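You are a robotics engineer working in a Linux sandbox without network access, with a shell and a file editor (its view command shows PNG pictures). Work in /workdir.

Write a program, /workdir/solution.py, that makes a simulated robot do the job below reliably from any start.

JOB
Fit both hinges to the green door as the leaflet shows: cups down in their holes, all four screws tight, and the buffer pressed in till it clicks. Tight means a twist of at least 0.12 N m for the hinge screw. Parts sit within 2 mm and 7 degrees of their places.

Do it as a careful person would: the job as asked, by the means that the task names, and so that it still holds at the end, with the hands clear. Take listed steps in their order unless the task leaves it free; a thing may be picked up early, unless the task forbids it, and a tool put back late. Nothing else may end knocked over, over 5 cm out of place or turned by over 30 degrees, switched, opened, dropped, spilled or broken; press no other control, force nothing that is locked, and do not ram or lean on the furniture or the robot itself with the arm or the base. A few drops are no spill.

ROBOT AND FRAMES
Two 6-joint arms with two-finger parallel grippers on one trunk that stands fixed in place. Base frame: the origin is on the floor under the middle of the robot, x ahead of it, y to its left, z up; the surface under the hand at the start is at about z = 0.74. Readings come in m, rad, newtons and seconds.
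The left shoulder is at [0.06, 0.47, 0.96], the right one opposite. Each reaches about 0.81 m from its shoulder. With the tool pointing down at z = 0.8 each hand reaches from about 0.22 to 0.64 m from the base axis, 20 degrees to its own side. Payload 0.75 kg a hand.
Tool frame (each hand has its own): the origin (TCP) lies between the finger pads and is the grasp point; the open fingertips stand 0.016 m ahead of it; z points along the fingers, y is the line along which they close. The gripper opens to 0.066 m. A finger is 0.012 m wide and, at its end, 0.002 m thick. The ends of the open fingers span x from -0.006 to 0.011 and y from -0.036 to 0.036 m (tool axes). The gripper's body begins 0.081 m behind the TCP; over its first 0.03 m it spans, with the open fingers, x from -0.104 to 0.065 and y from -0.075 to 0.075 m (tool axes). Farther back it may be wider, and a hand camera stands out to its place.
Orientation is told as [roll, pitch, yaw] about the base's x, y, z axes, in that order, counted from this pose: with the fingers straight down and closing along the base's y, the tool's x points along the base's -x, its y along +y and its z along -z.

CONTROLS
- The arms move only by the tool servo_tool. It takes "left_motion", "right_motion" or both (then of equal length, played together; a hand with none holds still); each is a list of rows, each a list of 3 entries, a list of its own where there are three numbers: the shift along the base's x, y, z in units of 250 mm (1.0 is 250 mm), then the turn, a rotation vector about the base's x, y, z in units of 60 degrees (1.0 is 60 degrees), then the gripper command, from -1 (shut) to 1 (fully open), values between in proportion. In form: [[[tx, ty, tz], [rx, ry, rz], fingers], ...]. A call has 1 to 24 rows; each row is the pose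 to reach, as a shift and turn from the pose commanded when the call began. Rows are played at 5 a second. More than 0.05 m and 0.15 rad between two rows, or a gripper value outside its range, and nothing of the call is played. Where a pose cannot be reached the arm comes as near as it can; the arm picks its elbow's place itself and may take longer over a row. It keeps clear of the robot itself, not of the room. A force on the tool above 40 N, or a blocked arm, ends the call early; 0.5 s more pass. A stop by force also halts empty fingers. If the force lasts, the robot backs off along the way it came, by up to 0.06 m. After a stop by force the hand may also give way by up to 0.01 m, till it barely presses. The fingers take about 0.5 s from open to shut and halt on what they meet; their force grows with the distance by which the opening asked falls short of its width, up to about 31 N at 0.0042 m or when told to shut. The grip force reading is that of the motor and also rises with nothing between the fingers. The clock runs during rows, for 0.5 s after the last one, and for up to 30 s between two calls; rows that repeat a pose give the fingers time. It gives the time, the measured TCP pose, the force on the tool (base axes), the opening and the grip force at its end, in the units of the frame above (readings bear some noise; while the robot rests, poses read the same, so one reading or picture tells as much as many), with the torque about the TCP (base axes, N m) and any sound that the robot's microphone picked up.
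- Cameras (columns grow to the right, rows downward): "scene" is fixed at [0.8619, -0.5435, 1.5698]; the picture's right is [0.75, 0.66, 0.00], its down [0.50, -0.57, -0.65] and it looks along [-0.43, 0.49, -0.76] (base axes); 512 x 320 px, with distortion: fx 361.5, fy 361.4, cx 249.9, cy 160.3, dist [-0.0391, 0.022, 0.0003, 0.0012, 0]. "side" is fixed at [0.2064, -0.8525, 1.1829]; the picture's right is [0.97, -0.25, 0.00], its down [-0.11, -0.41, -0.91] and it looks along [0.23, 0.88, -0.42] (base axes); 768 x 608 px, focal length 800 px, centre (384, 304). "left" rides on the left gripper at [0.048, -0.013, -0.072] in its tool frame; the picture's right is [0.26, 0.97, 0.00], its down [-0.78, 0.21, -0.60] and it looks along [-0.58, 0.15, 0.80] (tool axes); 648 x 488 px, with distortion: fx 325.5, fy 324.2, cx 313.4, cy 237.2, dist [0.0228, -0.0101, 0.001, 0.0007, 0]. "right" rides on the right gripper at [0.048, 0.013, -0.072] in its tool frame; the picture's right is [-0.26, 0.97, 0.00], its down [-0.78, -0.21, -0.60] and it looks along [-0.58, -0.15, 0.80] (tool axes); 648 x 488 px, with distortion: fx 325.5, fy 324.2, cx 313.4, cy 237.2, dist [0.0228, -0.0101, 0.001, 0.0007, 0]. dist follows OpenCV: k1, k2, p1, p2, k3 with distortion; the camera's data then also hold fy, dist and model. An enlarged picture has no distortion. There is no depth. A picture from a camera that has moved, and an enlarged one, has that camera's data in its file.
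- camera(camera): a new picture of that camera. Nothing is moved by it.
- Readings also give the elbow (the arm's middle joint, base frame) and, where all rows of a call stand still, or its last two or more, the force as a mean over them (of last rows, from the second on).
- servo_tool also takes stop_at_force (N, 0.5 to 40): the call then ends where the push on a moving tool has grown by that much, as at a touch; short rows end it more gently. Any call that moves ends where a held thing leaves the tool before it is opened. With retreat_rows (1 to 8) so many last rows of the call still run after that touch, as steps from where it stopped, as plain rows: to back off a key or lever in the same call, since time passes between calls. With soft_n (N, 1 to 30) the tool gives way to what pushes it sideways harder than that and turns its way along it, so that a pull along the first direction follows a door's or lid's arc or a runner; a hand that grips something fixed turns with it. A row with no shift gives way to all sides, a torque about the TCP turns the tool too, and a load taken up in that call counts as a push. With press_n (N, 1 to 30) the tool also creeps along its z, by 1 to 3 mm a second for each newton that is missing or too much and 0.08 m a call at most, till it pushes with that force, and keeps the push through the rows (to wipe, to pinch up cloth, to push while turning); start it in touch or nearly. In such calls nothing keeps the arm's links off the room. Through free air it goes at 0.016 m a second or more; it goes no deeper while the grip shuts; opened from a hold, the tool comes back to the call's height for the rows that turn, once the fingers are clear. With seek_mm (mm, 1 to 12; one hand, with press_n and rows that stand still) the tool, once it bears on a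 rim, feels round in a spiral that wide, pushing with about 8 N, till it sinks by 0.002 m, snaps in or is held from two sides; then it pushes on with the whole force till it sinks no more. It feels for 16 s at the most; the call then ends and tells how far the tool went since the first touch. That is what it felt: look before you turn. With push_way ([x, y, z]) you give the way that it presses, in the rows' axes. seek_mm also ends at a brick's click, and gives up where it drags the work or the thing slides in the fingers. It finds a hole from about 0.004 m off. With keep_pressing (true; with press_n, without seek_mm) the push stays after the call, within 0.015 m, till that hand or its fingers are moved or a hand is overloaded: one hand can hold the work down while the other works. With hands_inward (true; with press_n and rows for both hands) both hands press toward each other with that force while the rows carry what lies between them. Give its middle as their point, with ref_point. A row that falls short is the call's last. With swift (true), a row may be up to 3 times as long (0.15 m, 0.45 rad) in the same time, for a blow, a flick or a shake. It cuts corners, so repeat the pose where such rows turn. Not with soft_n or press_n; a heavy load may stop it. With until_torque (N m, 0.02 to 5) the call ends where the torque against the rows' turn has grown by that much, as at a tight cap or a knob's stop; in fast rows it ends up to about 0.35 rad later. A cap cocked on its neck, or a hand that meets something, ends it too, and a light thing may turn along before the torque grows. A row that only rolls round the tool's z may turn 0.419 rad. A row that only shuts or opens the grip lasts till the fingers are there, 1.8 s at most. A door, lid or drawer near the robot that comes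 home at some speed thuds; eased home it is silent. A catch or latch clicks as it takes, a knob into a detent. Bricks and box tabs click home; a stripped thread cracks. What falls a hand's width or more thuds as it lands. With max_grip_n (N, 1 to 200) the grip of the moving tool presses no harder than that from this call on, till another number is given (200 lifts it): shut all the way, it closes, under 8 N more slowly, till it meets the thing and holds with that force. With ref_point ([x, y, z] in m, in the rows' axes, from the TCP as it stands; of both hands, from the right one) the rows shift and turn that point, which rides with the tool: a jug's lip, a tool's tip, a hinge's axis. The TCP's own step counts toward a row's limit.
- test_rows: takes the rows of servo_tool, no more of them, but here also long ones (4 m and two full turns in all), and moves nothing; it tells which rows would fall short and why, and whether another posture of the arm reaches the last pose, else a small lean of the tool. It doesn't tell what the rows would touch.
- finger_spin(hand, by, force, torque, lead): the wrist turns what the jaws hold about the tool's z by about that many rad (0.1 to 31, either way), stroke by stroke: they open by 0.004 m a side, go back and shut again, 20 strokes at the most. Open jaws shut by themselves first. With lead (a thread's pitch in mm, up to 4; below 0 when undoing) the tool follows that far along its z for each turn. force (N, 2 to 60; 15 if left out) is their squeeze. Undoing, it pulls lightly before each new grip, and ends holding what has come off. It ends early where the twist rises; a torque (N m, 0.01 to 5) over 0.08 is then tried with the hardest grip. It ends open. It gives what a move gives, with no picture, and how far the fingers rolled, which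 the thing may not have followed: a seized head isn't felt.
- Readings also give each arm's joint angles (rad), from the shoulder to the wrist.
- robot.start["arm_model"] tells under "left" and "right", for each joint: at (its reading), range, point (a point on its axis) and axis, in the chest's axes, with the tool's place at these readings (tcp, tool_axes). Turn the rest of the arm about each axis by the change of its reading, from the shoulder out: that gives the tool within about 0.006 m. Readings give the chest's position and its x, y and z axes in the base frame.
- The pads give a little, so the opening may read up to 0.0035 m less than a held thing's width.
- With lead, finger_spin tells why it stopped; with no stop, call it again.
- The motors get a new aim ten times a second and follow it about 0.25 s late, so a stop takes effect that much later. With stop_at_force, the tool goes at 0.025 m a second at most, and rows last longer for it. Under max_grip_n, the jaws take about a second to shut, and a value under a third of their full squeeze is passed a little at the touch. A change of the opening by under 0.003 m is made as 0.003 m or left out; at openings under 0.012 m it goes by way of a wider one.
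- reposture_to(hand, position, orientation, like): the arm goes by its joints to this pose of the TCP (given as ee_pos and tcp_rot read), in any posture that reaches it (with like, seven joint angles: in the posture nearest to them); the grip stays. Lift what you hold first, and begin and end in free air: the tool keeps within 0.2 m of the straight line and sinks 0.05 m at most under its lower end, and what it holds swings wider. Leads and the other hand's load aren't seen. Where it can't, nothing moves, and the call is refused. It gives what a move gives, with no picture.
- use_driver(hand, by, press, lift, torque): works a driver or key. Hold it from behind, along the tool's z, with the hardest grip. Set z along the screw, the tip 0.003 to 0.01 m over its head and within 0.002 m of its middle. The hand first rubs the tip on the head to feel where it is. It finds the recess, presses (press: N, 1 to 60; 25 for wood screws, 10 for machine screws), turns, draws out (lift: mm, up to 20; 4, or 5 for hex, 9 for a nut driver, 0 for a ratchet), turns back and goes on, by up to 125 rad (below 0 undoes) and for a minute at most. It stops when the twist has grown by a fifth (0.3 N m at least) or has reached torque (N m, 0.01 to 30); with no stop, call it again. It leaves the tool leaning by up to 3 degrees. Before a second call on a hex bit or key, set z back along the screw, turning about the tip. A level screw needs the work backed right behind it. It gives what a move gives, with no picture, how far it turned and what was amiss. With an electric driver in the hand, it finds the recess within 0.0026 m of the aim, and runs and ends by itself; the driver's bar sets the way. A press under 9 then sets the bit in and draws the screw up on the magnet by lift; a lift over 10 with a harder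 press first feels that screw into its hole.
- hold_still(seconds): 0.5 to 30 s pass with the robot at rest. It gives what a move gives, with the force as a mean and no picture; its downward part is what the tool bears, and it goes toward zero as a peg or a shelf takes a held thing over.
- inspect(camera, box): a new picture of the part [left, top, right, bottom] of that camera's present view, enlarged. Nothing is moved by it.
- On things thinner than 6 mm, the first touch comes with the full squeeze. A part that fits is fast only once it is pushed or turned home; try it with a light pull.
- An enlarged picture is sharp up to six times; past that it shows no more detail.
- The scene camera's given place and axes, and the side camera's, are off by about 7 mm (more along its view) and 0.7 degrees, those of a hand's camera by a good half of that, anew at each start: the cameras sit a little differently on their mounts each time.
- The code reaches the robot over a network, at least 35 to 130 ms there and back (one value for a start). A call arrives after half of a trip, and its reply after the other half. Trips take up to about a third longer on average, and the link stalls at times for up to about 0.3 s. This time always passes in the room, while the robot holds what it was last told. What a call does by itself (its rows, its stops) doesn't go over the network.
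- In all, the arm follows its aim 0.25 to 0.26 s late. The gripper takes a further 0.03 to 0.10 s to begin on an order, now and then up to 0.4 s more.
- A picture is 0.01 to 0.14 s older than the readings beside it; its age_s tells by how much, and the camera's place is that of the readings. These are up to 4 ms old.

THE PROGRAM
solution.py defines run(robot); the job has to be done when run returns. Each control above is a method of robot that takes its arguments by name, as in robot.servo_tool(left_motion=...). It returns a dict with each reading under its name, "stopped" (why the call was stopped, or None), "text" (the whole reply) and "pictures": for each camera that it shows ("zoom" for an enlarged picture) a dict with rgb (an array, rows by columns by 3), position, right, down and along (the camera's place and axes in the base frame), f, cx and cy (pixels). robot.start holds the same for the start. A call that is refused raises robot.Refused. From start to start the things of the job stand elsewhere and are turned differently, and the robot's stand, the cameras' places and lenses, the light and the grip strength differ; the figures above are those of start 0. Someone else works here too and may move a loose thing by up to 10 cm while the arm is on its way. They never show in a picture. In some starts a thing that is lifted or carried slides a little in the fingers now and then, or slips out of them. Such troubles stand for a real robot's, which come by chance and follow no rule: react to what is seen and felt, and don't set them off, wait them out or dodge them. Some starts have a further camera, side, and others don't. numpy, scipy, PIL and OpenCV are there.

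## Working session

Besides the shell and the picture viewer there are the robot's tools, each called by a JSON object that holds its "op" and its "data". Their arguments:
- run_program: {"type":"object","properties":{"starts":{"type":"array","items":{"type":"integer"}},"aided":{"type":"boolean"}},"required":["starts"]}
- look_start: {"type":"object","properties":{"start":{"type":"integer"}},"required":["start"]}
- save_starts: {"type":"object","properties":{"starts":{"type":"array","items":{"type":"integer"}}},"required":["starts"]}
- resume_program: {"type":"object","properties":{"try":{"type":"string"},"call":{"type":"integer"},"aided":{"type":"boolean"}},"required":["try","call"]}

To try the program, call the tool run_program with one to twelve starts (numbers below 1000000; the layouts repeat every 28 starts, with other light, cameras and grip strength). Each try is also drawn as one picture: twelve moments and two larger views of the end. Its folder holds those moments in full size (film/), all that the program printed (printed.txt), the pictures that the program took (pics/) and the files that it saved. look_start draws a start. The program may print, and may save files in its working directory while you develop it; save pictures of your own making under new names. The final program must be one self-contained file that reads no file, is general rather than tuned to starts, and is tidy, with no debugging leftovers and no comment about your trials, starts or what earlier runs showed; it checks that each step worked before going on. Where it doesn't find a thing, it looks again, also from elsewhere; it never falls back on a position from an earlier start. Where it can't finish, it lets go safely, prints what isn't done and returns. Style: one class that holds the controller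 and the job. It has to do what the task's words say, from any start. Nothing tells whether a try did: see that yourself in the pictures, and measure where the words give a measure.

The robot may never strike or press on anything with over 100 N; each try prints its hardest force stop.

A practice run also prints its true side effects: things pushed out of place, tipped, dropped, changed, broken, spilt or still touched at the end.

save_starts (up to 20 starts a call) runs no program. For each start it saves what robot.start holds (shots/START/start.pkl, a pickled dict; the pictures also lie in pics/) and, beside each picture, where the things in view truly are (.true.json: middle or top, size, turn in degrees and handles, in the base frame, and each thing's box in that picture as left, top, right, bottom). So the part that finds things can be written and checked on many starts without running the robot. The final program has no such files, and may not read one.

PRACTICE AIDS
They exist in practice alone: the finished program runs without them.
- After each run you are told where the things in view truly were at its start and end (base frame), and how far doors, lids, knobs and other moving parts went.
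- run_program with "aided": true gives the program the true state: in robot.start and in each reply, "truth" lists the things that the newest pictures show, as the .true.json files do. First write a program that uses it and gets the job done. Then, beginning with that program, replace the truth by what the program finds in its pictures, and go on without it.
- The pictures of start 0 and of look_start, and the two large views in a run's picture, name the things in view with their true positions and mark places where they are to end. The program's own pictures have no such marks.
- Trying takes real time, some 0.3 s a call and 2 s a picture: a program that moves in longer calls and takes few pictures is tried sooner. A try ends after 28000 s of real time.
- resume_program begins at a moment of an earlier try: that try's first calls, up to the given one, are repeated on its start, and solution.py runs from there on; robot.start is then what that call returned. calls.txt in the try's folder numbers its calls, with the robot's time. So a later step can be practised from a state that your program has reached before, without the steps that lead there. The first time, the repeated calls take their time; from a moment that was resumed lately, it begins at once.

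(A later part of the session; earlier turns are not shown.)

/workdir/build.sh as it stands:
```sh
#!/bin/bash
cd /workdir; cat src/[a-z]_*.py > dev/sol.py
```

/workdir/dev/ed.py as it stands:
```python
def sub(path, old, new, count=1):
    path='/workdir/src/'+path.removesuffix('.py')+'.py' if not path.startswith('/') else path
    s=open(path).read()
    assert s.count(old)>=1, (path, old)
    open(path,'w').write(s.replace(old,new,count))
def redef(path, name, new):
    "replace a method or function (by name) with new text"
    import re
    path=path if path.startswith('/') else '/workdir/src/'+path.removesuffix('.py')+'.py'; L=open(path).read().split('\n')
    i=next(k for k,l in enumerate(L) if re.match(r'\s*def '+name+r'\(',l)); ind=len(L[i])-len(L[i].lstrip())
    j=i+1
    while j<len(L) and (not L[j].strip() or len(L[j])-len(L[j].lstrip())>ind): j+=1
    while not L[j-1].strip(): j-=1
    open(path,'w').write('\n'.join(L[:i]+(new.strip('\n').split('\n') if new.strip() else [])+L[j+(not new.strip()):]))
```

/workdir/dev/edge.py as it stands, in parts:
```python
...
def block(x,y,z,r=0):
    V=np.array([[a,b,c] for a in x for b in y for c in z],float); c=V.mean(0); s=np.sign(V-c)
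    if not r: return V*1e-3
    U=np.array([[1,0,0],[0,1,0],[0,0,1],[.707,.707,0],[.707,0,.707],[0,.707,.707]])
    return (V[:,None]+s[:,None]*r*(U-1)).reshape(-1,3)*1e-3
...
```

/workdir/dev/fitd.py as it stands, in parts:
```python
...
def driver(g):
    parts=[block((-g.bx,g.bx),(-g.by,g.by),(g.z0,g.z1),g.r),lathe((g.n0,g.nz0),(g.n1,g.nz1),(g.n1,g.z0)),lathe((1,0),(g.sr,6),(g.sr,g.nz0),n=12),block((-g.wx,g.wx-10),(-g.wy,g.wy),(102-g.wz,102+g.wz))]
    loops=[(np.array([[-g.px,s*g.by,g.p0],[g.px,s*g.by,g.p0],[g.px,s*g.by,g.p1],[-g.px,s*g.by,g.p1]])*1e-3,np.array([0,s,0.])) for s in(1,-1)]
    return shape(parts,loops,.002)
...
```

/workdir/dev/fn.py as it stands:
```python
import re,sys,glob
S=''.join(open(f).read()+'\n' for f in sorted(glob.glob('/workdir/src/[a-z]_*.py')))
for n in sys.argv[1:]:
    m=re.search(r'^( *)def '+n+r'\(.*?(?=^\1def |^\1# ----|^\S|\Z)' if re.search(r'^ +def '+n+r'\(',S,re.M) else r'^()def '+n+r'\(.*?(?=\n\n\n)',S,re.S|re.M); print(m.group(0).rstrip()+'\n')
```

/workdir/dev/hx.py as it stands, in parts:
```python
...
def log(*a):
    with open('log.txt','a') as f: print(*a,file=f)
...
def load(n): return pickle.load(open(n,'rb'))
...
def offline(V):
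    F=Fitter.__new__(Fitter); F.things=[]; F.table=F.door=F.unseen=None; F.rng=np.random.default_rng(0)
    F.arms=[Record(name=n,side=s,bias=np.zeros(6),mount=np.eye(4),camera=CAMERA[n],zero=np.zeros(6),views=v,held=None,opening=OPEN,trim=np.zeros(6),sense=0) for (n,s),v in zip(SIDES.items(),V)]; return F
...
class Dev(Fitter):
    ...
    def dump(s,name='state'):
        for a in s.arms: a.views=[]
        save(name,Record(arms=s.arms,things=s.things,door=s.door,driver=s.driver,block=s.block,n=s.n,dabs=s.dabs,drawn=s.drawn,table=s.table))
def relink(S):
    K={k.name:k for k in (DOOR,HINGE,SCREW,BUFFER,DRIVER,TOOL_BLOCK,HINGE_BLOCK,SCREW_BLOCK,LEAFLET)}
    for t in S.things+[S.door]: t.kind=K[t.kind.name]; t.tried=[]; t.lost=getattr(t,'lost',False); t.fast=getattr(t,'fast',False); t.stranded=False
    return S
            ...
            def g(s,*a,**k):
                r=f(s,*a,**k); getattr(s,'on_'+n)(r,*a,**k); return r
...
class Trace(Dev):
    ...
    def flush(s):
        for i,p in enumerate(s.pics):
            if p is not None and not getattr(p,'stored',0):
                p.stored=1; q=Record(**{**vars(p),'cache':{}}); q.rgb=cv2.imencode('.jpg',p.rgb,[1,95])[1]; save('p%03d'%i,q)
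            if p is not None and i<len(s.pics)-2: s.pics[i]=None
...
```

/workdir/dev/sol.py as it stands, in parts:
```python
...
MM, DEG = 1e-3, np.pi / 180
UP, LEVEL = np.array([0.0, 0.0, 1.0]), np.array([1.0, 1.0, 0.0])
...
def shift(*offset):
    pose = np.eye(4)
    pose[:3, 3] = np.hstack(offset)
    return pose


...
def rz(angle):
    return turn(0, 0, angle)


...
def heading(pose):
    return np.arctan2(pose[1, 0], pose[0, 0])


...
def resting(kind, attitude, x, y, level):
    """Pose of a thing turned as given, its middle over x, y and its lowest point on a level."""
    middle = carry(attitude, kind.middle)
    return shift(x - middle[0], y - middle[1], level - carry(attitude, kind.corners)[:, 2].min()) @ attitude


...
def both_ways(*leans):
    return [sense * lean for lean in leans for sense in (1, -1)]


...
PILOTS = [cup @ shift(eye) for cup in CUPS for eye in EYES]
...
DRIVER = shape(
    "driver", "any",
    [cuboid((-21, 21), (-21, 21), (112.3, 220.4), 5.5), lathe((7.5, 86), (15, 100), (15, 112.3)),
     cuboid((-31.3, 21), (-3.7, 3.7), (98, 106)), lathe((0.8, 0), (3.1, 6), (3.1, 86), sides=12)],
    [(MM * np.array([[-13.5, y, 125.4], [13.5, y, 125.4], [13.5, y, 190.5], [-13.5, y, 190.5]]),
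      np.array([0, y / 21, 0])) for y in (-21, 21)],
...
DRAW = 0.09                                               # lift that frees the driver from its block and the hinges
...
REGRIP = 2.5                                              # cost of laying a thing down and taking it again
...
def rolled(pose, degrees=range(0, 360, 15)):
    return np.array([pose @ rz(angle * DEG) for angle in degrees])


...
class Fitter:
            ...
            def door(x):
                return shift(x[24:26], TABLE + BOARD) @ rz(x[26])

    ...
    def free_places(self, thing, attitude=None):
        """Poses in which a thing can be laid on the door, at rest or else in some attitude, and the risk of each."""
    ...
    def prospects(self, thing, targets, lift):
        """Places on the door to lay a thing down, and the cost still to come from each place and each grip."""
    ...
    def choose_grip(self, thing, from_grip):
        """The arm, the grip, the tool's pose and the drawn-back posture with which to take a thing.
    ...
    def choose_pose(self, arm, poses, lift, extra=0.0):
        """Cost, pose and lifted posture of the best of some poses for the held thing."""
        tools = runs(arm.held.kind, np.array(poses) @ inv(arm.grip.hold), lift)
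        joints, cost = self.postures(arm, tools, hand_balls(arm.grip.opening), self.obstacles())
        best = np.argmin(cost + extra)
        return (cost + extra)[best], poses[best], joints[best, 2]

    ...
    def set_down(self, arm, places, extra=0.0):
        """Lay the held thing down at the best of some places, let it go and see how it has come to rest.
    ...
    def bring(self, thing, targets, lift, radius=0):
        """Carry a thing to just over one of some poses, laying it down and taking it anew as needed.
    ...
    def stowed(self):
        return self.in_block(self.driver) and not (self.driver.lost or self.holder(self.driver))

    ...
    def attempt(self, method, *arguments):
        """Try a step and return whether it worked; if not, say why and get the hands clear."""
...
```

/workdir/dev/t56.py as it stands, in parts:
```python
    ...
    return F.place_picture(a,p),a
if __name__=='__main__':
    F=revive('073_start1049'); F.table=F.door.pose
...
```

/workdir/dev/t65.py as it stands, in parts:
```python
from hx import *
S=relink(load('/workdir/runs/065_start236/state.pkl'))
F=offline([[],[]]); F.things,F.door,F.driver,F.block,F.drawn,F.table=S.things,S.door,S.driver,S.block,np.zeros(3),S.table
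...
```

```bash
cd /workdir/dev; cat exp.py | head -50; sed -n 70,130p hx.py
```

```text
from hx import *
def run(robot):
    F=Trace(robot)
    try: F.run()
    except Exception: log(traceback.format_exc()[-1200:])
    log('END',[s[0] for s in F.pending()],F.n,'calls','real %.0f'%(time.time()-F.t0),F.readings['t'],'cpu %.0f'%time.process_time(),'rss',__import__('resource').getrusage(0).ru_maxrss//1024); F.flush(); F.dump()
class Trace(Dev):
    verbose=True
    def lg(s,*a): log('%3d'%s.n,*a)
    def tag(s,*items):
        s.pics[-1].over=getattr(s.pics[-1],'over',[])+[(k.name,T) for k,T in items if T is not None]
    def on_examine(s,r,arm,thing,point,*a,**k):
        s.tag((thing.kind,thing.pose))
        if not r or s.unseen is None and len(s.things)>11: s.lg('examine',thing.kind.name,mm(point).round(),r,'%.2f'%thing.score)
    def refine(s,p,thing):
        T=thing.pose; r=super().refine(p,thing); s.tag((thing.kind,thing.pose)); m=thing.kind.middle
        s.lg('refine',thing.kind.name,r,'%.2f'%thing.score,'moved %.0f axis %.0f spin %.0f'%(1e3*norm(carry(T,m)-carry(thing.pose,m)),angle_between(T,thing.pose)/DEG,heading(inv(T)@thing.pose)/DEG),'pic',len(s.pics)-1); return r
    def on_check_hold(s,r,arm,*a):
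        s.tag((arm.held.kind,s.pics[-1].tool@arm.grip.hold)); x=untwist(shift(-arm.grip.point)@arm.grip.hold@arm.grip.tool@shift(arm.grip.point))
        s.lg('hold',r,'%.2f'%arm.held.score,'w %.1f'%(s.width(arm)*1e3),(x[:3]/DEG).round(1),mm(x[3:]),'' if arm.grip.fine else 'ROUGH','pic',len(s.pics)-1)
    def on_fit_door(s,r,*a,**k): s.tag((DOOR,s.door.pose)); s.lg('door',r,'%.2f'%s.door.score,mm(s.door.pose[:2,3]),'%.2f'%(heading(s.door.pose)/DEG)+s.__dict__.pop('turn',''),'pic',len(s.pics)-1)
    def on_fit_hole(s,r,*a): s.on_fit_door(r)
    def on_choose_grip(s,r,thing,fg): arm,g,T,q=r; s.lg('grip',thing.kind.name,arm.name,'fine' if g.fine else 'rough','z',g.tool[:3,2].round(2),'x',g.tool[:3,0].round(1),'q',q.round(1))
    def on_dab(s,r,arm,goal,point,way=None,deep=0,**k):
        s.dabs.append((arm.name,goal,np.array(point),way,deep,k.get('gain',.6),r,arm.trim.copy(),s.joints(arm),arm.held and arm.held.kind.name,s.n))
        if s.verbose: s.lg('   dab',mm(r),'deep',deep,s.readings.get('sounds') or '')
    def on_fingers(s,r,arm,opening,*a):
        if opening==0 and not arm.held: s.lg('   shut w %.1f'%(s.width(arm)*1e3))
    def on_servo(s,r,arm,*a,**k):
        if not r: s.lg('SHORT',[l for l in s.readings['text'].split('\n') if 'reach' in l],s.joints(arm).round(2))
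    def on_take_aim(s,r,arm,*a): s.lg('take_aim',arm.jolted)
    def on_find_driver(s,r,*a):
        s.tag((DRIVER,s.driver.pose),(BLOCK_ALONE,s.block.pose)); s.lg('driver %.2f block %.2f'%(s.driver.score,s.block.score),s.err(s.driver),'block turn %.1f'%((heading(s.block.pose)-heading(s.driver.pose))/DEG),'pic',len(s.pics)-1)
    def on_spot_driver(s,r,*a): s.lg('spot',mm(r[:2,3]))
    def on_survey(s,r): s.lg('survey',[s.err(t,truths(start_no())) for t in s.things+[s.door] if t.kind.flat or t.kind is HINGE])
    def on_set_down(s,r,arm,*a): s.lg('set down')
    def tr(s,name,near):
        c=[t for t in s.pics[-1].truth if t['name']==name]
        return min(((t['centre'],t['tilt']) for t in c),key=lambda t:norm(np.array(t[0])-near),default=None)
    def on_tip_over(s,r,arm,hole,*a): s.lg('tip',None if r is None else mm(r),s.tr('hinge screw' if arm.held.kind is SCREW else 'door buffer',s.tool(arm)[:3,3]))
    def on_stands(s,r,arm,t,*a): s.tag((t.kind,t.pose)); s.lg('stands',r,'%.2f'%t.score,s.tr('hinge screw' if t.kind is SCREW else 'door buffer',t.pose[:3,3]),'pic',len(s.pics)-1)
    def on_aim_bit(s,r,arm,t):
        T=s.pics[-1].tool@arm.grip.hold; s.tag((BIT,T),(SCREW,t.pose)); s.lg('aim',r,'bit %.2f screw %.2f'%(s.driver.score,t.score),mm(T[:3,3]-carry(t.pose,RECESS)),'pic',len(s.pics)-1)
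    def on_bear_down(s,r,arm,goal,point,force,*a):
        if s.verbose: s.lg('   bear',force,'sank %.1f'%(r*1e3),mm(offset(goal,s.tool(arm),point)[:3]),'F',s.readings[arm.name+'_wrist_force'],s.readings[arm.name+'_ft_torque'][2],*[l for l in s.readings['text'].split('\n') if 'heard' in l.lower()])
    def on_push(s,r,arm,goal,point,force,*a,**k):
        if force<0: s.lg('   pull',force,mm(offset(goal,s.tool(arm),point)),'F',s.readings[arm.name+'_wrist_force'],s.readings[arm.name+'_ft_torque'])
        if getattr(s,'pl',None): s.lg('   plough',mm(offset(s.pl[0],s.tool(arm),point)[:3]),'lead',mm((goal-s.pl[0])[:3,3]),'F',s.readings[arm.name+'_wrist_force'])
    def plough(s,arm,goal,point,way,force):
        s.lg('plough',arm.name,mm(carry(goal,point)),mm(way),goal[:3,2].round(2)); s.pl=(goal,)
        try: super().plough(arm,goal,point,way,force)
        finally: s.pl=None
    def on_press_on(s,r,arm,d): s.lg('   press_on %.1f'%(d*1e3))
    def on_feel_level(s,r,arm,*a): s.lg('   level',mm(arm.bias))
    def on_shove(s,r,arm,goal): s.lg('   shove',mm(offset(goal,s.tool(arm))))
    def on_fit_flange(s,r,p,h,*a): s.tag((HINGE,h.pose)); s.turn=' hinge %.1f %s'%(heading(h.seat)/DEG,[t['yaw']+90 for t in p.truth if t['name']=='wall unit door' or t['name']=='concealed hinge' and norm(t['centre']-h.pose[:3,3])<.06])
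    def on_seated(s,r,h,cup,*a): s.tag((HINGE,h.pose)); e=getattr(h,'error',np.zeros(6)); s.lg('seated',r,'%.2f'%h.score,(e[:3]/DEG).round(1),mm(e[3:]),[ (t['centre'],t['yaw'],t['tilt']) for t in s.pics[-1].truth if t['name'] in ('concealed hinge','wall unit door')])
    def report(s,e): s.lg('FAIL',e,'|',s.why if 'left the' in str(e) else '' if isinstance(e,RuntimeError) else traceback.format_exc()[-900:])
    def follow(s,arm,path):
        st=Record(path=np.array(path),q0=s.joints(arm),side=arm.side,balls=s.balls(arm),boxes=s.obstacles(),n=s.n)
        try: return super().follow(arm,path)
        except RuntimeError as e:
            st.q1=s.joints(arm); st.text=s.readings['text']; save('stop%d'%s.n,st); raise
    def attempt(s,m,*a):
        if s.n>getattr(s,"limit",1100): sol.TRIES=0; raise SystemError('call limit')
        s.lg('STEP',next((p[0] for p in s.pending() if p[1]==m),''),m.__name__,'t=%.0f real=%.0f'%(s.readings['t'],time.time()-s.t0))
        r=super().attempt(m,*a); s.flush(); return r
```

```bash
cd /workdir; python dev/fn.py drive carry_to check_hold | head -120
```

```text
    def drive(self, hole):
        """Run a standing screw in with the electric driver until it is tight."""
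        screw = self.part_in(hole)
        arm, pose = self.bring(self.driver, lambda: rolled(shift(carry(screw.pose, RECESS) - 0.006 * UP)), DRAW)

        def goal(height):
            driver = shift(carry(screw.pose, RECESS) + height * UP) @ rz(heading(pose))
            return driver @ inv(arm.grip.hold), arm.grip.hold[:3, 3]

        self.line(arm, goal(0.025)[0])
        self.settle(arm, *goal(0.018), tries=2)
        self.check_hold(arm)
        if not self.aim_bit(arm, screw):                  # the driver itself may hide the head
            self.rise(arm, DRAW - 0.018)
            self.travel(arm, self.vantage(arm, self.joints(arm), screw.pose[:3, 3], 0.012))
            self.sight_door(arm, screw.pose[:3, 3], 0.012)
            if not self.stands(arm, screw):
                screw.lost = True
                raise RuntimeError("the screw is not seen under the bit")
            self.line(arm, goal(DRAW)[0])
            self.line(arm, goal(0.02)[0])
        self.settle(arm, *goal(0.009), tries=2)
        self.aim_bit(arm, screw)
        for tried in range(8):
            miss = self.dab(arm, *goal(0), deep=0.003)
            if miss[2] < 0.0013 + 0.0004 * tried and norm(miss[:2]) < 0.002:
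                break
            if tried % 2:
                self.settle(arm, *goal(0.009), tries=1)
                screw.lost = not self.aim_bit(arm, screw)
            if screw.lost or tried == 7:
                raise RuntimeError("the bit does not find the screw's recess")
        screw.pushed = True
        bottom, still = (self.door.pose @ hole)[2, 3] + TIGHT + RECESS[2], 0
        self.heard.discard("click")
        for force in np.minimum(np.arange(14, 70, 4), 30):
            still = (still + 1) * (self.bear_down(arm, *goal(0), force) < 0.0004)
            slid = norm(offset(goal(0)[0], self.tool(arm), arm.grip.hold[:3, 3])[:2]) > 0.009
            if "click" in self.heard or slid or force == 30 and still >= 3:
                break
        left = carry(self.tool(arm), arm.grip.hold[:3, 3])[2] - bottom
        screw.pose = self.door.pose @ hole @ shift(0, 0, TIGHT + max(left, 0))
        screw.fast = "click" in self.heard and left < 0.002
        screw.lost = not screw.fast
        self.bear_down(arm, *goal(0), 0)
        self.free_bit(arm)
        if not screw.fast:
            raise RuntimeError("the screw has not gone down")

    def carry_to(self, arm, joints):
        """Carry the held thing to a posture; returns whether it still sits in the fingers much as it did."""
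        before = arm.grip.hold
        self.travel(arm, joints)
        self.check_hold(arm)
        change = offset(before, arm.grip.hold)
        return norm(change[:3]) < 0.006 and norm(change[3:]) < 8 * DEG

    def check_hold(self, arm, picture=None):
        """See how the held thing sits in the fingers; returns whether that could be seen.

        In a picture of its own, a thing that fits much worse than at first is sought where it may have slid.
        """
        kind, grip, search_wide = shaded(arm.held.kind), arm.grip, picture is None
        picture = picture or self.picture(arm, carry(self.tool(arm) @ grip.hold, kind.middle), 1.3 * kind.size + 0.015)
        if kind.round:
            picture = Record(**{**vars(picture), "blinds": [], "cache": {}})
        pose, about = picture.tool @ grip.hold, picture.tool @ shift(grip.point)
        doubt = [0.1, 0.1, 0.1, 0.002, 0.0007, 0.001] if kind.round else [0.02, 0.05, 0.02, 0.002, 0.0005, 0.002]
        if kind.round and not search_wide:                # at its hole it is only pushed along its axis, or pivots
            about, doubt = pose @ shift(carry(inv(grip.hold), grip.point)), [0.1, 0.1, 0.1, 0.0002, 0.0005, 0.002]
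        windows = np.array([4, 3, 2, 1.3, 0.8, 0.6]) * kind.reach
        fit = track(picture, kind, pose, doubt, windows, about)
        if fit.score < max(0.7 * grip.first_score, 0.5):
            guesses = [about @ shift(carry(ry(angle), [0.003 * kind.reach, 0, 0])) @ inv(about) @ pose
                       for angle in circle(6)]
            guesses += [about @ ry(pivot * DEG) @ inv(about) @ pose for pivot in both_ways(12, 24, 36) if kind.round]
            fit = max([fit] + [track(picture, kind, guess, doubt, windows, about) for guess in guesses],
                      key=lambda fit: fit.score)
        if search_wide and fit.score < 0.7 * grip.first_score:
            down = about[:3, 1] * about[2, 1] - UP
            guesses = [shift(down * far) @ about @ ry(pivot * DEG) @ inv(about) @ pose
                       for far in np.linspace(-0.1, 0.45, 15) * kind.size for pivot in both_ways(0, 15, 30)[1:]]
            slid = max((track(picture, kind, guess, doubt, windows, about) for guess in guesses
                        if min(box_distance(about[:3, 3], guess @ at, half) for at, half in kind.boxes) < 0.005),
                       key=lambda fit: fit.score, default=fit)
            if slid.score > max(0.8 * grip.first_score, fit.score + 0.15):
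                fit = slid
        just_taken, grip.first_score = not grip.first_score, grip.first_score or max(fit.score, 0.35)
        if fit.score > max(0.55 * grip.first_score, 0.3):
            grip.hold = inv(picture.tool) @ fit.pose
            outward = (carry(grip.hold @ grip.tool, grip.point) - grip.point) @ [0.88, 0, 0.47]
            shallow = just_taken and outward > 0.0008 + 0.0003 * len(arm.held.tried)
            if kind is SCREW and grip.fine and (shallow or outward < -0.0019):       # its head is near the pads' edge
                grip.fine = False
                self.ease_grip(arm)
            return True
        grip.fine = grip.fine and not search_wide
        return False
```

```bash
cd /workdir/dev; cat > t66.py <<'EOF'
"ideal regrip rounds for a dropped driver"
from hx import *
from multiprocessing import Pool
def sim(job):
    f,k,ang,hole=job
    S=relink(load(f))
    F=offline([[],[]]); F.things,F.door,F.driver,F.block,F.drawn,F.table=S.things,S.door,S.driver,S.block,np.zeros(3),S.table
    for a in F.arms: a.grip=None; a.parked=True
    Q={'left':np.array([1.075,0.457,0.855,0.002,1.854,1.068]),'right':np.array([.428,.019,1.571,.002,1.573,.422])}
    F.joints=lambda a:Q[a.name]
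    D=F.driver; D.misses=0; D.tried=[]; D.pose=F.door.pose@resting(DRIVER,rz(ang*DEG)@DRIVER.rests[k],-0.04,0.0,0)
    T=rolled(shift((F.door.pose@PILOTS[hole])[:3,3]+.008*UP)) if hole<4 else rolled(F.block.pose)
    out=[]; arm=None
    for r in range(12):
        if not arm:
            try: arm,g,tool,q=F.choose_grip(D,F.prospects(D,T,DRAW)[2])
            except RuntimeError: out.append('NOGRIP'); continue
            D.tried.append(tool); Q[arm.name]=q; arm.held=D; arm.grip=Record(**vars(g),hold=inv(g.tool)); out.append('%s%d%s'%(arm.name[0],[g is h for h in DRIVER.grips].index(True),'' if g.fine else 'r')); continue
        cost,pose,j=F.choose_pose(arm,T,DRAW,0 if arm.grip.fine else np.inf)
        if cost>REGRIP:
            places,fp,_=F.prospects(D,T,DRAW); det,pl,j=F.choose_pose(arm,places,DRIVER.lift,fp)
            if det<=cost:
                out.append('(%.1f>%.1f)'%(cost,det)); D.pose=pl; arm.held=None; Q[arm.name]=j; arm=None; continue
        out.append('OK %.1f'%cost); break
    return job[1:],' '.join(out)
if __name__=='__main__':
    f='/workdir/runs/065_start236/state.pkl'
    with Pool(os.cpu_count()) as P:
        for r in P.imap(sim,[(f,k,a,h) for k in range(4) for a in (20,200) for h in (2,3,4)]): print(r,flush=True)
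EOF
nproc; OMP_NUM_THREADS=1 timeout 100 python t66.py
```

```text
2
((0, 20, 2), 'l8 OK 0.4')
((0, 20, 3), 'l8 OK 0.4')
((0, 20, 4), 'l26r (inf>4.2) r4 OK 1.0')
((0, 200, 2), 'l2 OK 0.3')
((0, 200, 3), 'l2 OK 0.3')
((0, 200, 4), 'l2 (inf>4.3) r4 OK 1.1')
((1, 20, 2), 'l37 OK 0.3')
((1, 20, 3), 'l37 OK 0.3')
((1, 20, 4), 'l55r (inf>5.3) r33 OK 1.0')
((1, 200, 2), 'l33 OK 0.3')
((1, 200, 3), 'l33 OK 0.3')
((1, 200, 4), 'l31 (inf>5.4) r33 OK 1.0')
((2, 20, 2), 'l32 OK 0.3')
((2, 20, 3), 'l32 OK 0.3')
((2, 20, 4), 'l30 (inf>5.4) r32 OK 1.0')
((2, 200, 2), 'l36 OK 0.3')
((2, 200, 3), 'l36 OK 0.3')
((2, 200, 4), 'l54r (inf>5.3) r32 OK 1.0')
((3, 20, 2), 'l5 OK 0.3')
((3, 20, 3), 'l5 OK 0.3')
((3, 20, 4), 'r3 OK 1.3')
((3, 200, 2), 'l9 OK 0.4')
((3, 200, 3), 'l9 OK 0.4')
((3, 200, 4), 'NOGRIP NOGRIP NOGRIP NOGRIP NOGRIP NOGRIP NOGRIP NOGRIP NOGRIP NOGRIP NOGRIP NOGRIP')
```

```bash
cd /workdir; python - <<'EOF'
import sys; sys.path.insert(0,'/workdir/dev')
from ed import sub
sub('g_job','''        """Put the driver back into its block."""
        arm, pose = self.bring(self.driver, lambda: rolled(self.block.pose, both_ways(0, 6, 12, 18)), DRAW)
''','''        """Put the driver back into its block: as it stood, or turned if no grip leads to that."""
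        turns = range(0, 360, 15) if self.driver.stranded else both_ways(0, 6, 12, 18)
        arm, pose = self.bring(self.driver, lambda: rolled(self.block.pose, turns), DRAW)
''')
EOF
./build.sh; diff dev/sol.py versions/v6.py; cp dev/exp.py dev/exp_whole2.py
cat > dev/exp.py <<'EOF'
from hx import *
def run(robot):
    F=Trace(robot); F.verbose=False
    try:
        F.attempt(F.survey)
        def side():
            P,_=F.free_places(F.driver); return P[abs(P[:,2,1])>.9]
        def lay():
            arm,pose=F.bring(F.driver,side,DRIVER.lift); F.set_down(arm,side())
        if not F.attempt(lay):
            orig=sol.rolled
            sol.rolled=lambda pose,d=range(0,360,15): orig(pose,(50,60,70,80,-50,-60,-70,-80) if pose is F.block.pose else d)
            F.driver.stranded=False
            F.attempt(F.stow_driver); sol.rolled=orig
            log('turned',(heading(F.driver.pose)-heading(F.block.pose))/DEG)
            F.attempt(lay) or F.attempt(lay)
        log('LAID',F.driver.pose[2,:3]); F.driver.misses=0; F.driver.stranded=False
        def aim(): F.bring(F.driver,lambda:rolled(shift((F.door.pose@PILOTS[2])[:3,3]+.008*UP)),DRAW)
        F.attempt(aim)
        for i in range(7):
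            if F.stowed(): break
            F.attempt(F.stow_driver)
        log('STOWED',F.stowed(),(heading(F.driver.pose)-heading(F.block.pose))/DEG)
        for a in F.arms: F.attempt(F.park,a)
    except Exception: log(traceback.format_exc()[-1200:])
    log('END',F.n,'calls','real %.0f'%(time.time()-F.t0),F.readings['t']); F.flush(); F.dump()
EOF
sed -i 's/^from hx import \*$/from hx import *\nTrace.limit=330/' dev/exp.py
sed -n 130,150p dev/hx.py; cp dev/stub.py solution.py; cat solution.py
```

```text
2503,2505c2503,2504
<         """Put the driver back into its block: as it stood, or turned if no grip leads to that."""
<         turns = range(0, 360, 15) if self.driver.stranded else both_ways(0, 6, 12, 18)
<         arm, pose = self.bring(self.driver, lambda: rolled(self.block.pose, turns), DRAW)
---
>         """Put the driver back into its block."""
>         arm, pose = self.bring(self.driver, lambda: rolled(self.block.pose, both_ways(0, 6, 12, 18)), DRAW)
        r=super().attempt(m,*a); s.flush(); return r
    def flush(s):
        for i,p in enumerate(s.pics):
            if p is not None and not getattr(p,'stored',0):
                p.stored=1; q=Record(**{**vars(p),'cache':{}}); q.rgb=cv2.imencode('.jpg',p.rgb,[1,95])[1]; save('p%03d'%i,q)
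            if p is not None and i<len(s.pics)-2: s.pics[i]=None
    def restore(s,path):
        S=relink(load(path)); lens=[a.lens for a in s.arms]
        s.arms,s.things,s.door,s.driver,s.block,s.n=S.arms,S.things,S.door,S.driver,S.block,S.n; s.drawn=getattr(S,'drawn',s.drawn)
    def __init__(s,robot):
        if 'left' not in robot.start.get('pictures',{}): robot.start.setdefault('pictures',{}).update(left=None,right=None)
        super().__init__(robot); sol.print=lambda *a: s.report(a[1]) if len(a)>1 else None
    def check(s,name):
        pics,s.pics=s.pics,[]; s.dump(name); s.pics=pics; s.lg('CHECKPOINT',name)
traced(Trace,'fit_hole','press_on','push','shove','fit_flange','find_driver','spot_driver','survey','fingers','servo','take_aim','examine','check_hold','fit_door','choose_grip','dab','set_down','seated','tip_over','stands','aim_bit','bear_down')
def pic(run,i):
    p=load(glob.glob(f'/workdir/runs/{run}*')[0]+'/p%03d.pkl'%i); p.rgb=cv2.imdecode(p.rgb,1); return p
def show(run,idx,cols=4,w=480):
    K={k.name:k for k in (DOOR,HINGE,SCREW,BUFFER,DRIVER,BIT,TOOL_BLOCK,BLOCK_ALONE)}; ims=[]
    for i in idx:
        r,i=i if isinstance(i,tuple) else (run,i)
import sys; sys.path.insert(0,'/workdir/dev')
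exec(open('/workdir/dev/exp.py').read())
```

{"op": "run_program", "data": {"starts": [1076,1075], "aided": true}}

```text
start 1076: the program ran to its end; ended at 595 s after 202 calls; force stops 0; side effects: none; picture: runs/080_start1076/film.png
truly, at the start (base frame, m): concealed hinge middle [0.365, 0.311, 0.783], turned 106.0 degrees; concealed hinge middle [0.763, 0.41, 0.783], turned -100.0 degrees; hinge screw middle [0.445, -0.336, 0.744], turned 180.0 degrees; hinge screw middle [0.324, -0.239, 0.744], turned -169.0 degrees; hinge screw middle [0.587, -0.297, 0.744], turned 96.0 degrees; hinge screw middle [0.374, -0.175, 0.744], turned -175.0 degrees; door buffer middle [0.56, -0.214, 0.748], turned 148.0 degrees; screw block middle [0.445, -0.25, 0.749], turned -90.0 degrees; wall unit door middle [0.505, 0.05, 0.749], turned -90.0 degrees; cross screwdriver middle [0.694, -0.317, 0.841], turned -111.0 degrees; electric cross screwdriver middle [0.723, -0.239, 0.899], turned -111.0 degrees; way bar (green end pushed in: it drives in; red: o middle [0.719, -0.237, 0.848], slid to 0.005 (shut -0.005, open 0.005); electric cross screwdriver shaft middle [0.724, -0.239, 0.795], turned to -0.0 degrees (shut 0.0, open 360.0); tool block middle [0.709, -0.279, 0.775], turned -111.0 degrees
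truly, at the end (base frame, m): concealed hinge middle [0.365, 0.311, 0.783], turned 106.0 degrees; concealed hinge middle [0.727, 0.335, 0.763], turned -96.0 degrees; hinge screw middle [0.445, -0.336, 0.744], turned 180.0 degrees; hinge screw middle [0.324, -0.239, 0.744], turned -169.0 degrees; hinge screw middle [0.587, -0.297, 0.744], turned 96.0 degrees; hinge screw middle [0.374, -0.175, 0.744], turned -175.0 degrees; door buffer middle [0.56, -0.214, 0.748], turned 148.0 degrees; hinge block middle [0.515, 0.36, 0.749], turned -90.0 degrees; screw block middle [0.445, -0.25, 0.749], turned -90.0 degrees
truly, parts that move: way bar (green end pushed in: it drives in; red: o slides from -5 (shut) to 5 (open) mm: 5 at the start, 5 to 5 on the way, 5 at the end; electric cross screwdriver shaft turns from 0 (shut) to 360 (open) degrees: -0 at the start, -18.8 to -0 on the way, -18.6 at the end

start 1075: the program ran to its end; ended at 707 s after 259 calls; force stops 0; side effects: none; picture: runs/080_start1075/film.png
truly, at the start (base frame, m): concealed hinge middle [0.38, 0.458, 0.762], turned 98.0 degrees; concealed hinge middle [0.679, 0.295, 0.783], turned 138.0 degrees; hinge screw middle [0.379, -0.405, 0.744], turned -116.0 degrees; hinge screw middle [0.347, -0.276, 0.744], turned 87.0 degrees; hinge screw middle [0.351, -0.228, 0.744], turned 63.0 degrees; hinge screw middle [0.38, -0.221, 0.744], turned 114.0 degrees; door buffer middle [0.448, -0.37, 0.748], turned 59.0 degrees; screw block middle [0.445, -0.3, 0.749], turned -90.0 degrees; cross screwdriver middle [0.615, -0.392, 0.841], turned -121.0 degrees; electric cross screwdriver middle [0.657, -0.319, 0.899], turned -121.0 degrees; way bar (green end pushed in: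 it drives in; red: o middle [0.653, -0.317, 0.848], slid to 0.005 (shut -0.005, open 0.005); tool block middle [0.636, -0.357, 0.775], turned -121.0 degrees; electric cross screwdriver shaft middle [0.657, -0.32, 0.795], turned to -0.0 degrees (shut 0.0, open 360.0); wall unit door middle [0.505, 0.0, 0.749], turned -90.0 degrees; hinge block middle [0.504, 0.351, 0.749], turned -95.0 degrees
truly, at the end (base frame, m): concealed hinge middle [0.38, 0.458, 0.762], turned 98.0 degrees; concealed hinge middle [0.679, 0.295, 0.783], turned 138.0 degrees; hinge screw middle [0.379, -0.405, 0.744], turned -116.0 degrees; hinge screw middle [0.347, -0.276, 0.744], turned 87.0 degrees; hinge screw middle [0.351, -0.228, 0.744], turned 63.0 degrees; hinge screw middle [0.38, -0.221, 0.744], turned 114.0 degrees; door buffer middle [0.448, -0.37, 0.748], turned 59.0 degrees; screw block middle [0.445, -0.3, 0.749], turned -90.0 degrees; hinge block middle [0.504, 0.351, 0.749], turned -95.0 degrees; cross screwdriver middle [0.614, -0.392, 0.841], turned -120.0 degrees
truly, parts that move: way bar (green end pushed in: it drives in; red: o slides from -5 (shut) to 5 (open) mm: 5 at the start, 5 to 5 on the way, 5 at the end; electric cross screwdriver shaft turns from 0 (shut) to 360 (open) degrees: -0 at the start, -0.5 to -0 on the way, -0 at the end
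```

```bash
cd /workdir; cp versions/v6.py solution.py; for s in 1076 1075; do echo == $s; grep -v "^ *[0-9]* *\(examine\|door\|spot\)" runs/080_start$s/log.txt | cut -c1-190; done
```

```text
== 1076
  0 STEP find the parts and the tools g t=0 real=0
 55 driver 0.00 block 0.00 driver d=[ 7.4  7.1 -0.7] axis 1.1 yaw 2.2 (tilt 0) block turn -1.7 pic 16
 86 survey ['hinge block d=[-2.   2.5 -0. ] axis 0.0 yaw 0.8 (tilt 0)', 'screw block d=[ 6.6  3.8 -0. ] axis 0.0 yaw 0.7 (tilt 0)', 'hinge d=[-0.3  2.5 -0.1] axis 0.1 yaw 0.5 (tilt 0)', 'hin
 86 STEP  lay t=323 real=292
 86 FAIL no grip brings the driver to its place | 
 87 STEP put the driver back stow_driver t=332 real=304
 89 driver 0.00 block 0.00 driver d=[ 7.1  6.9 -1.1] axis 0.8 yaw 2.0 (tilt 0) block turn -1.6 pic 28
 89 FAIL no grip brings the driver to its place | 
turned 1.5782255188134964
 90 STEP  lay t=338 real=311
 92 driver 0.00 block 0.00 driver d=[ 6.8  7.  -1.2] axis 0.8 yaw 2.2 (tilt 0) block turn -1.7 pic 29
 92 FAIL no grip brings the driver to its place | 
 93 STEP  lay t=348 real=325
 95 driver 0.00 block 0.00 driver d=[ 7.   6.8 -1. ] axis 0.9 yaw 2.3 (tilt 0) block turn -1.8 pic 30
 95 FAIL no grip brings the driver to its place | 
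LAID [0.01 0.01 1.  ]
 96 STEP  aim t=358 real=340
 98 driver 0.00 block 0.00 driver d=[ 7.2  7.  -1.3] axis 1.0 yaw 2.3 (tilt 0) block turn -1.8 pic 31
 98 grip driver right fine z [ 0.97  0.   -0.26] x [0.3 0.  1. ] q [ 0.6  0.8  1.3  1.4 -0.8  2.1]
101 refine driver True 0.00 moved 1 axis 0 spin 2 pic 32
106    shut w 43.2
109 refine driver True 0.00 moved 3 axis 1 spin 4 pic 33
109 grip driver right fine z [ 0.97  0.   -0.26] x [0.3 0.  1. ] q [ 0.6  0.9  1.3  1.4 -0.8  2.1]
111 refine driver True 0.00 moved 1 axis 0 spin -3 pic 34
117    shut w 43.0
120 refine driver True 0.00 moved 1 axis 0 spin 3 pic 35
120 grip driver right fine z [ 0.97  0.   -0.26] x [0.3 0.  1. ] q [ 0.6  0.9  1.3  1.4 -0.8  2.1]
122 refine driver True 0.00 moved 1 axis 0 spin -2 pic 36
128    shut w 41.9
129    shove [-0.9 -0.4 -1.3  2.5  7.  -1.1]
130    shove [-0.8 -0.3 -2.2  3.6  3.8 -1.9]
131    shove [-0.5  0.1 -2.7  2.9  3.7 -0.3]
132    shove [-0.1  0.4 -2.9 -0.1  3.6 -2.2]
133    shove [-0.6  0.  -5.6  0.3  9.7 -1.5]
134    shove [-0.5  0.2 -1.6  2.5  1.   0.9]
135    shove [-0.8 -0.1  0.9  1.4 -2.8  0.6]
137 hold True 0.00 w 41.9 [-0.9 -0.5  0.1] [-1.4 -0.1  1.1]  pic 37
141 hold True 0.00 w 41.7 [-1.7 -0.4  0.3] [-2.3  0.   1.3]  pic 38
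148 refine driver True 0.00 moved 3 axis 0 spin 0 pic 39
148 set down
148 grip driver left fine z [ 0.91  0.   -0.42] x [0.4 0.  0.9] q [ 1.   0.8  1.2 -0.1  0.8  0.3]
152 refine driver True 0.00 moved 2 axis 0 spin -0 pic 40
157    shut w 41.6
159 hold True 0.00 w 41.6 [ 0.1 -0.   0.1] [ 0.8 -0.2  0.4]  pic 41
163 hold True 0.00 w 41.6 [0.  0.1 0. ] [ 0.3 -0.2  0.9]  pic 42
163 STEP put the driver back stow_driver t=496 real=486
166 hold True 0.00 w 41.6 [ 0.2  0.1 -0. ] [-0.1 -0.2  1. ]  pic 43
173 refine driver True 0.00 moved 3 axis 0 spin 0 pic 44
173 set down
173 grip driver right fine z [ 0.97  0.   -0.26] x [0.3 0.  1. ] q [ 1.   0.8  1.  -0.2  1.1  1.1]
177 refine driver True 0.00 moved 2 axis 0 spin 0 pic 45
183    shut w 41.6
185 hold True 0.00 w 41.6 [ 0.4  0.4 -0.2] [-0.4  0.3  1.2]  pic 46
189 hold True 0.00 w 41.6 [ 0.3 -1.8 -0.1] [-3.   0.4  5.9]  pic 47
199 refine driver True 0.00 moved 3 axis 1 spin -1 pic 49
STOWED True 11.076215805385004
199 STEP  park t=577 real=583
199 STEP  park t=577 real=583
END 202 calls real 598 594.6
== 1075
  0 STEP find the parts and the tools g t=0 real=0
 55 driver 0.00 block 0.00 driver d=[-1.3 -0.4 -1.4] axis 0.5 yaw 1.9 (tilt 0) block turn -1.5 pic 16
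 73 survey ['no truth', 'screw block d=[-2.7 -0.4 -0. ] axis 0.0 yaw 0.1 (tilt 0)', 'hinge d=[-2.  -0.7 -1.6] axis 0.5 yaw 89.5 (tilt 90)', 'hinge d=[-2.8 -0.7 -0.2] axis 0.1 yaw 0.3 (tilt 0
 73 STEP  lay t=231 real=191
 73 FAIL no grip brings the driver to its place | 
 74 STEP put the driver back stow_driver t=241 real=205
 76 driver 0.00 block 0.00 driver d=[-1.  -0.4 -1.7] axis 0.8 yaw 1.8 (tilt 0) block turn -1.4 pic 25
 76 FAIL no grip brings the driver to its place | 
turned 1.4361030252291875
 77 STEP  lay t=248 real=212
 79 driver 0.00 block 0.00 driver d=[-1.2 -0.6 -1. ] axis 0.8 yaw 1.6 (tilt 0) block turn -1.2 pic 26
 79 FAIL no grip brings the driver to its place | 
 80 STEP  lay t=259 real=228
 82 driver 0.00 block 0.00 driver d=[-1.1 -0.4 -1.4] axis 0.7 yaw 1.9 (tilt 0) block turn -1.4 pic 27
 82 FAIL no grip brings the driver to its place | 
LAID [0.01 0.01 1.  ]
 83 STEP  aim t=270 real=244
 85 driver 0.00 block 0.00 driver d=[-0.9 -0.4 -1.4] axis 0.6 yaw 1.6 (tilt 0) block turn -1.2 pic 28
 85 grip driver right fine z [ 1.    0.   -0.09] x [0.1 0.  1. ] q [ 0.6  0.8  1.6 -1.8  1.2 -0.7]
 88 refine driver True 0.00 moved 1 axis 0 spin -2 pic 29
 94    shut w 41.6
 95    shove [-1.2 -0.2 -2.5  1.3  4.5  1.3]
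 96    shove [-0.   0.  -1.4  2.6  3.8  2.4]
 97    shove [-0.4 -0.6  1.1  4.7  1.2 -4.3]
 98    shove [-0.7 -0.6 -1.6  3.7  1.7 -4.1]
 99    shove [-0.1 -0.  -2.2  1.2  4.1 -2. ]
100    shove [-0.5 -0.1 -1.6  3.   6.3 -3.2]
101    shove [-0.2  0.8  0.4  4.4  0.   2. ]
103 hold True 0.00 w 41.6 [0.5 0.5 0.3] [-1.  -0.1  0.6]  pic 30
106 hold True 0.00 w 41.6 [0.6 0.6 0.3] [-0.9 -0.2  0.6]  pic 31
106 STEP put the driver back stow_driver t=318 real=294
107 FAIL the right arm was stopped: stopped in row 10 (right hand): the arm was blocked; the commanded pose is now the measured one | 
108 STEP put the driver back stow_driver t=325 real=304
109 FAIL the driver left the fingers | ('stopped in row 19 (right hand): the held thing left the tool; the commanded pose is now the measured one', 0.0659, 0.0)
110 STEP put the driver back stow_driver t=333 real=315
112 take_aim False
143 FAIL no grip brings the driver to its place | 
144 STEP put the driver back stow_driver t=439 real=410
172 FAIL a driver is not found again | 
173 STEP put the driver back stow_driver t=509 real=479
197 FAIL a driver is not found again | 
198 STEP put the driver back stow_driver t=559 real=530
224 FAIL a driver is not found again | 
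225 STEP put the driver back stow_driver t=614 real=583
257 FAIL a driver is not found again | 
STOWED False 180.4465808177016
258 STEP  park t=702 real=665
259 STEP  park t=706 real=668
END 259 calls real 668 706.5
```

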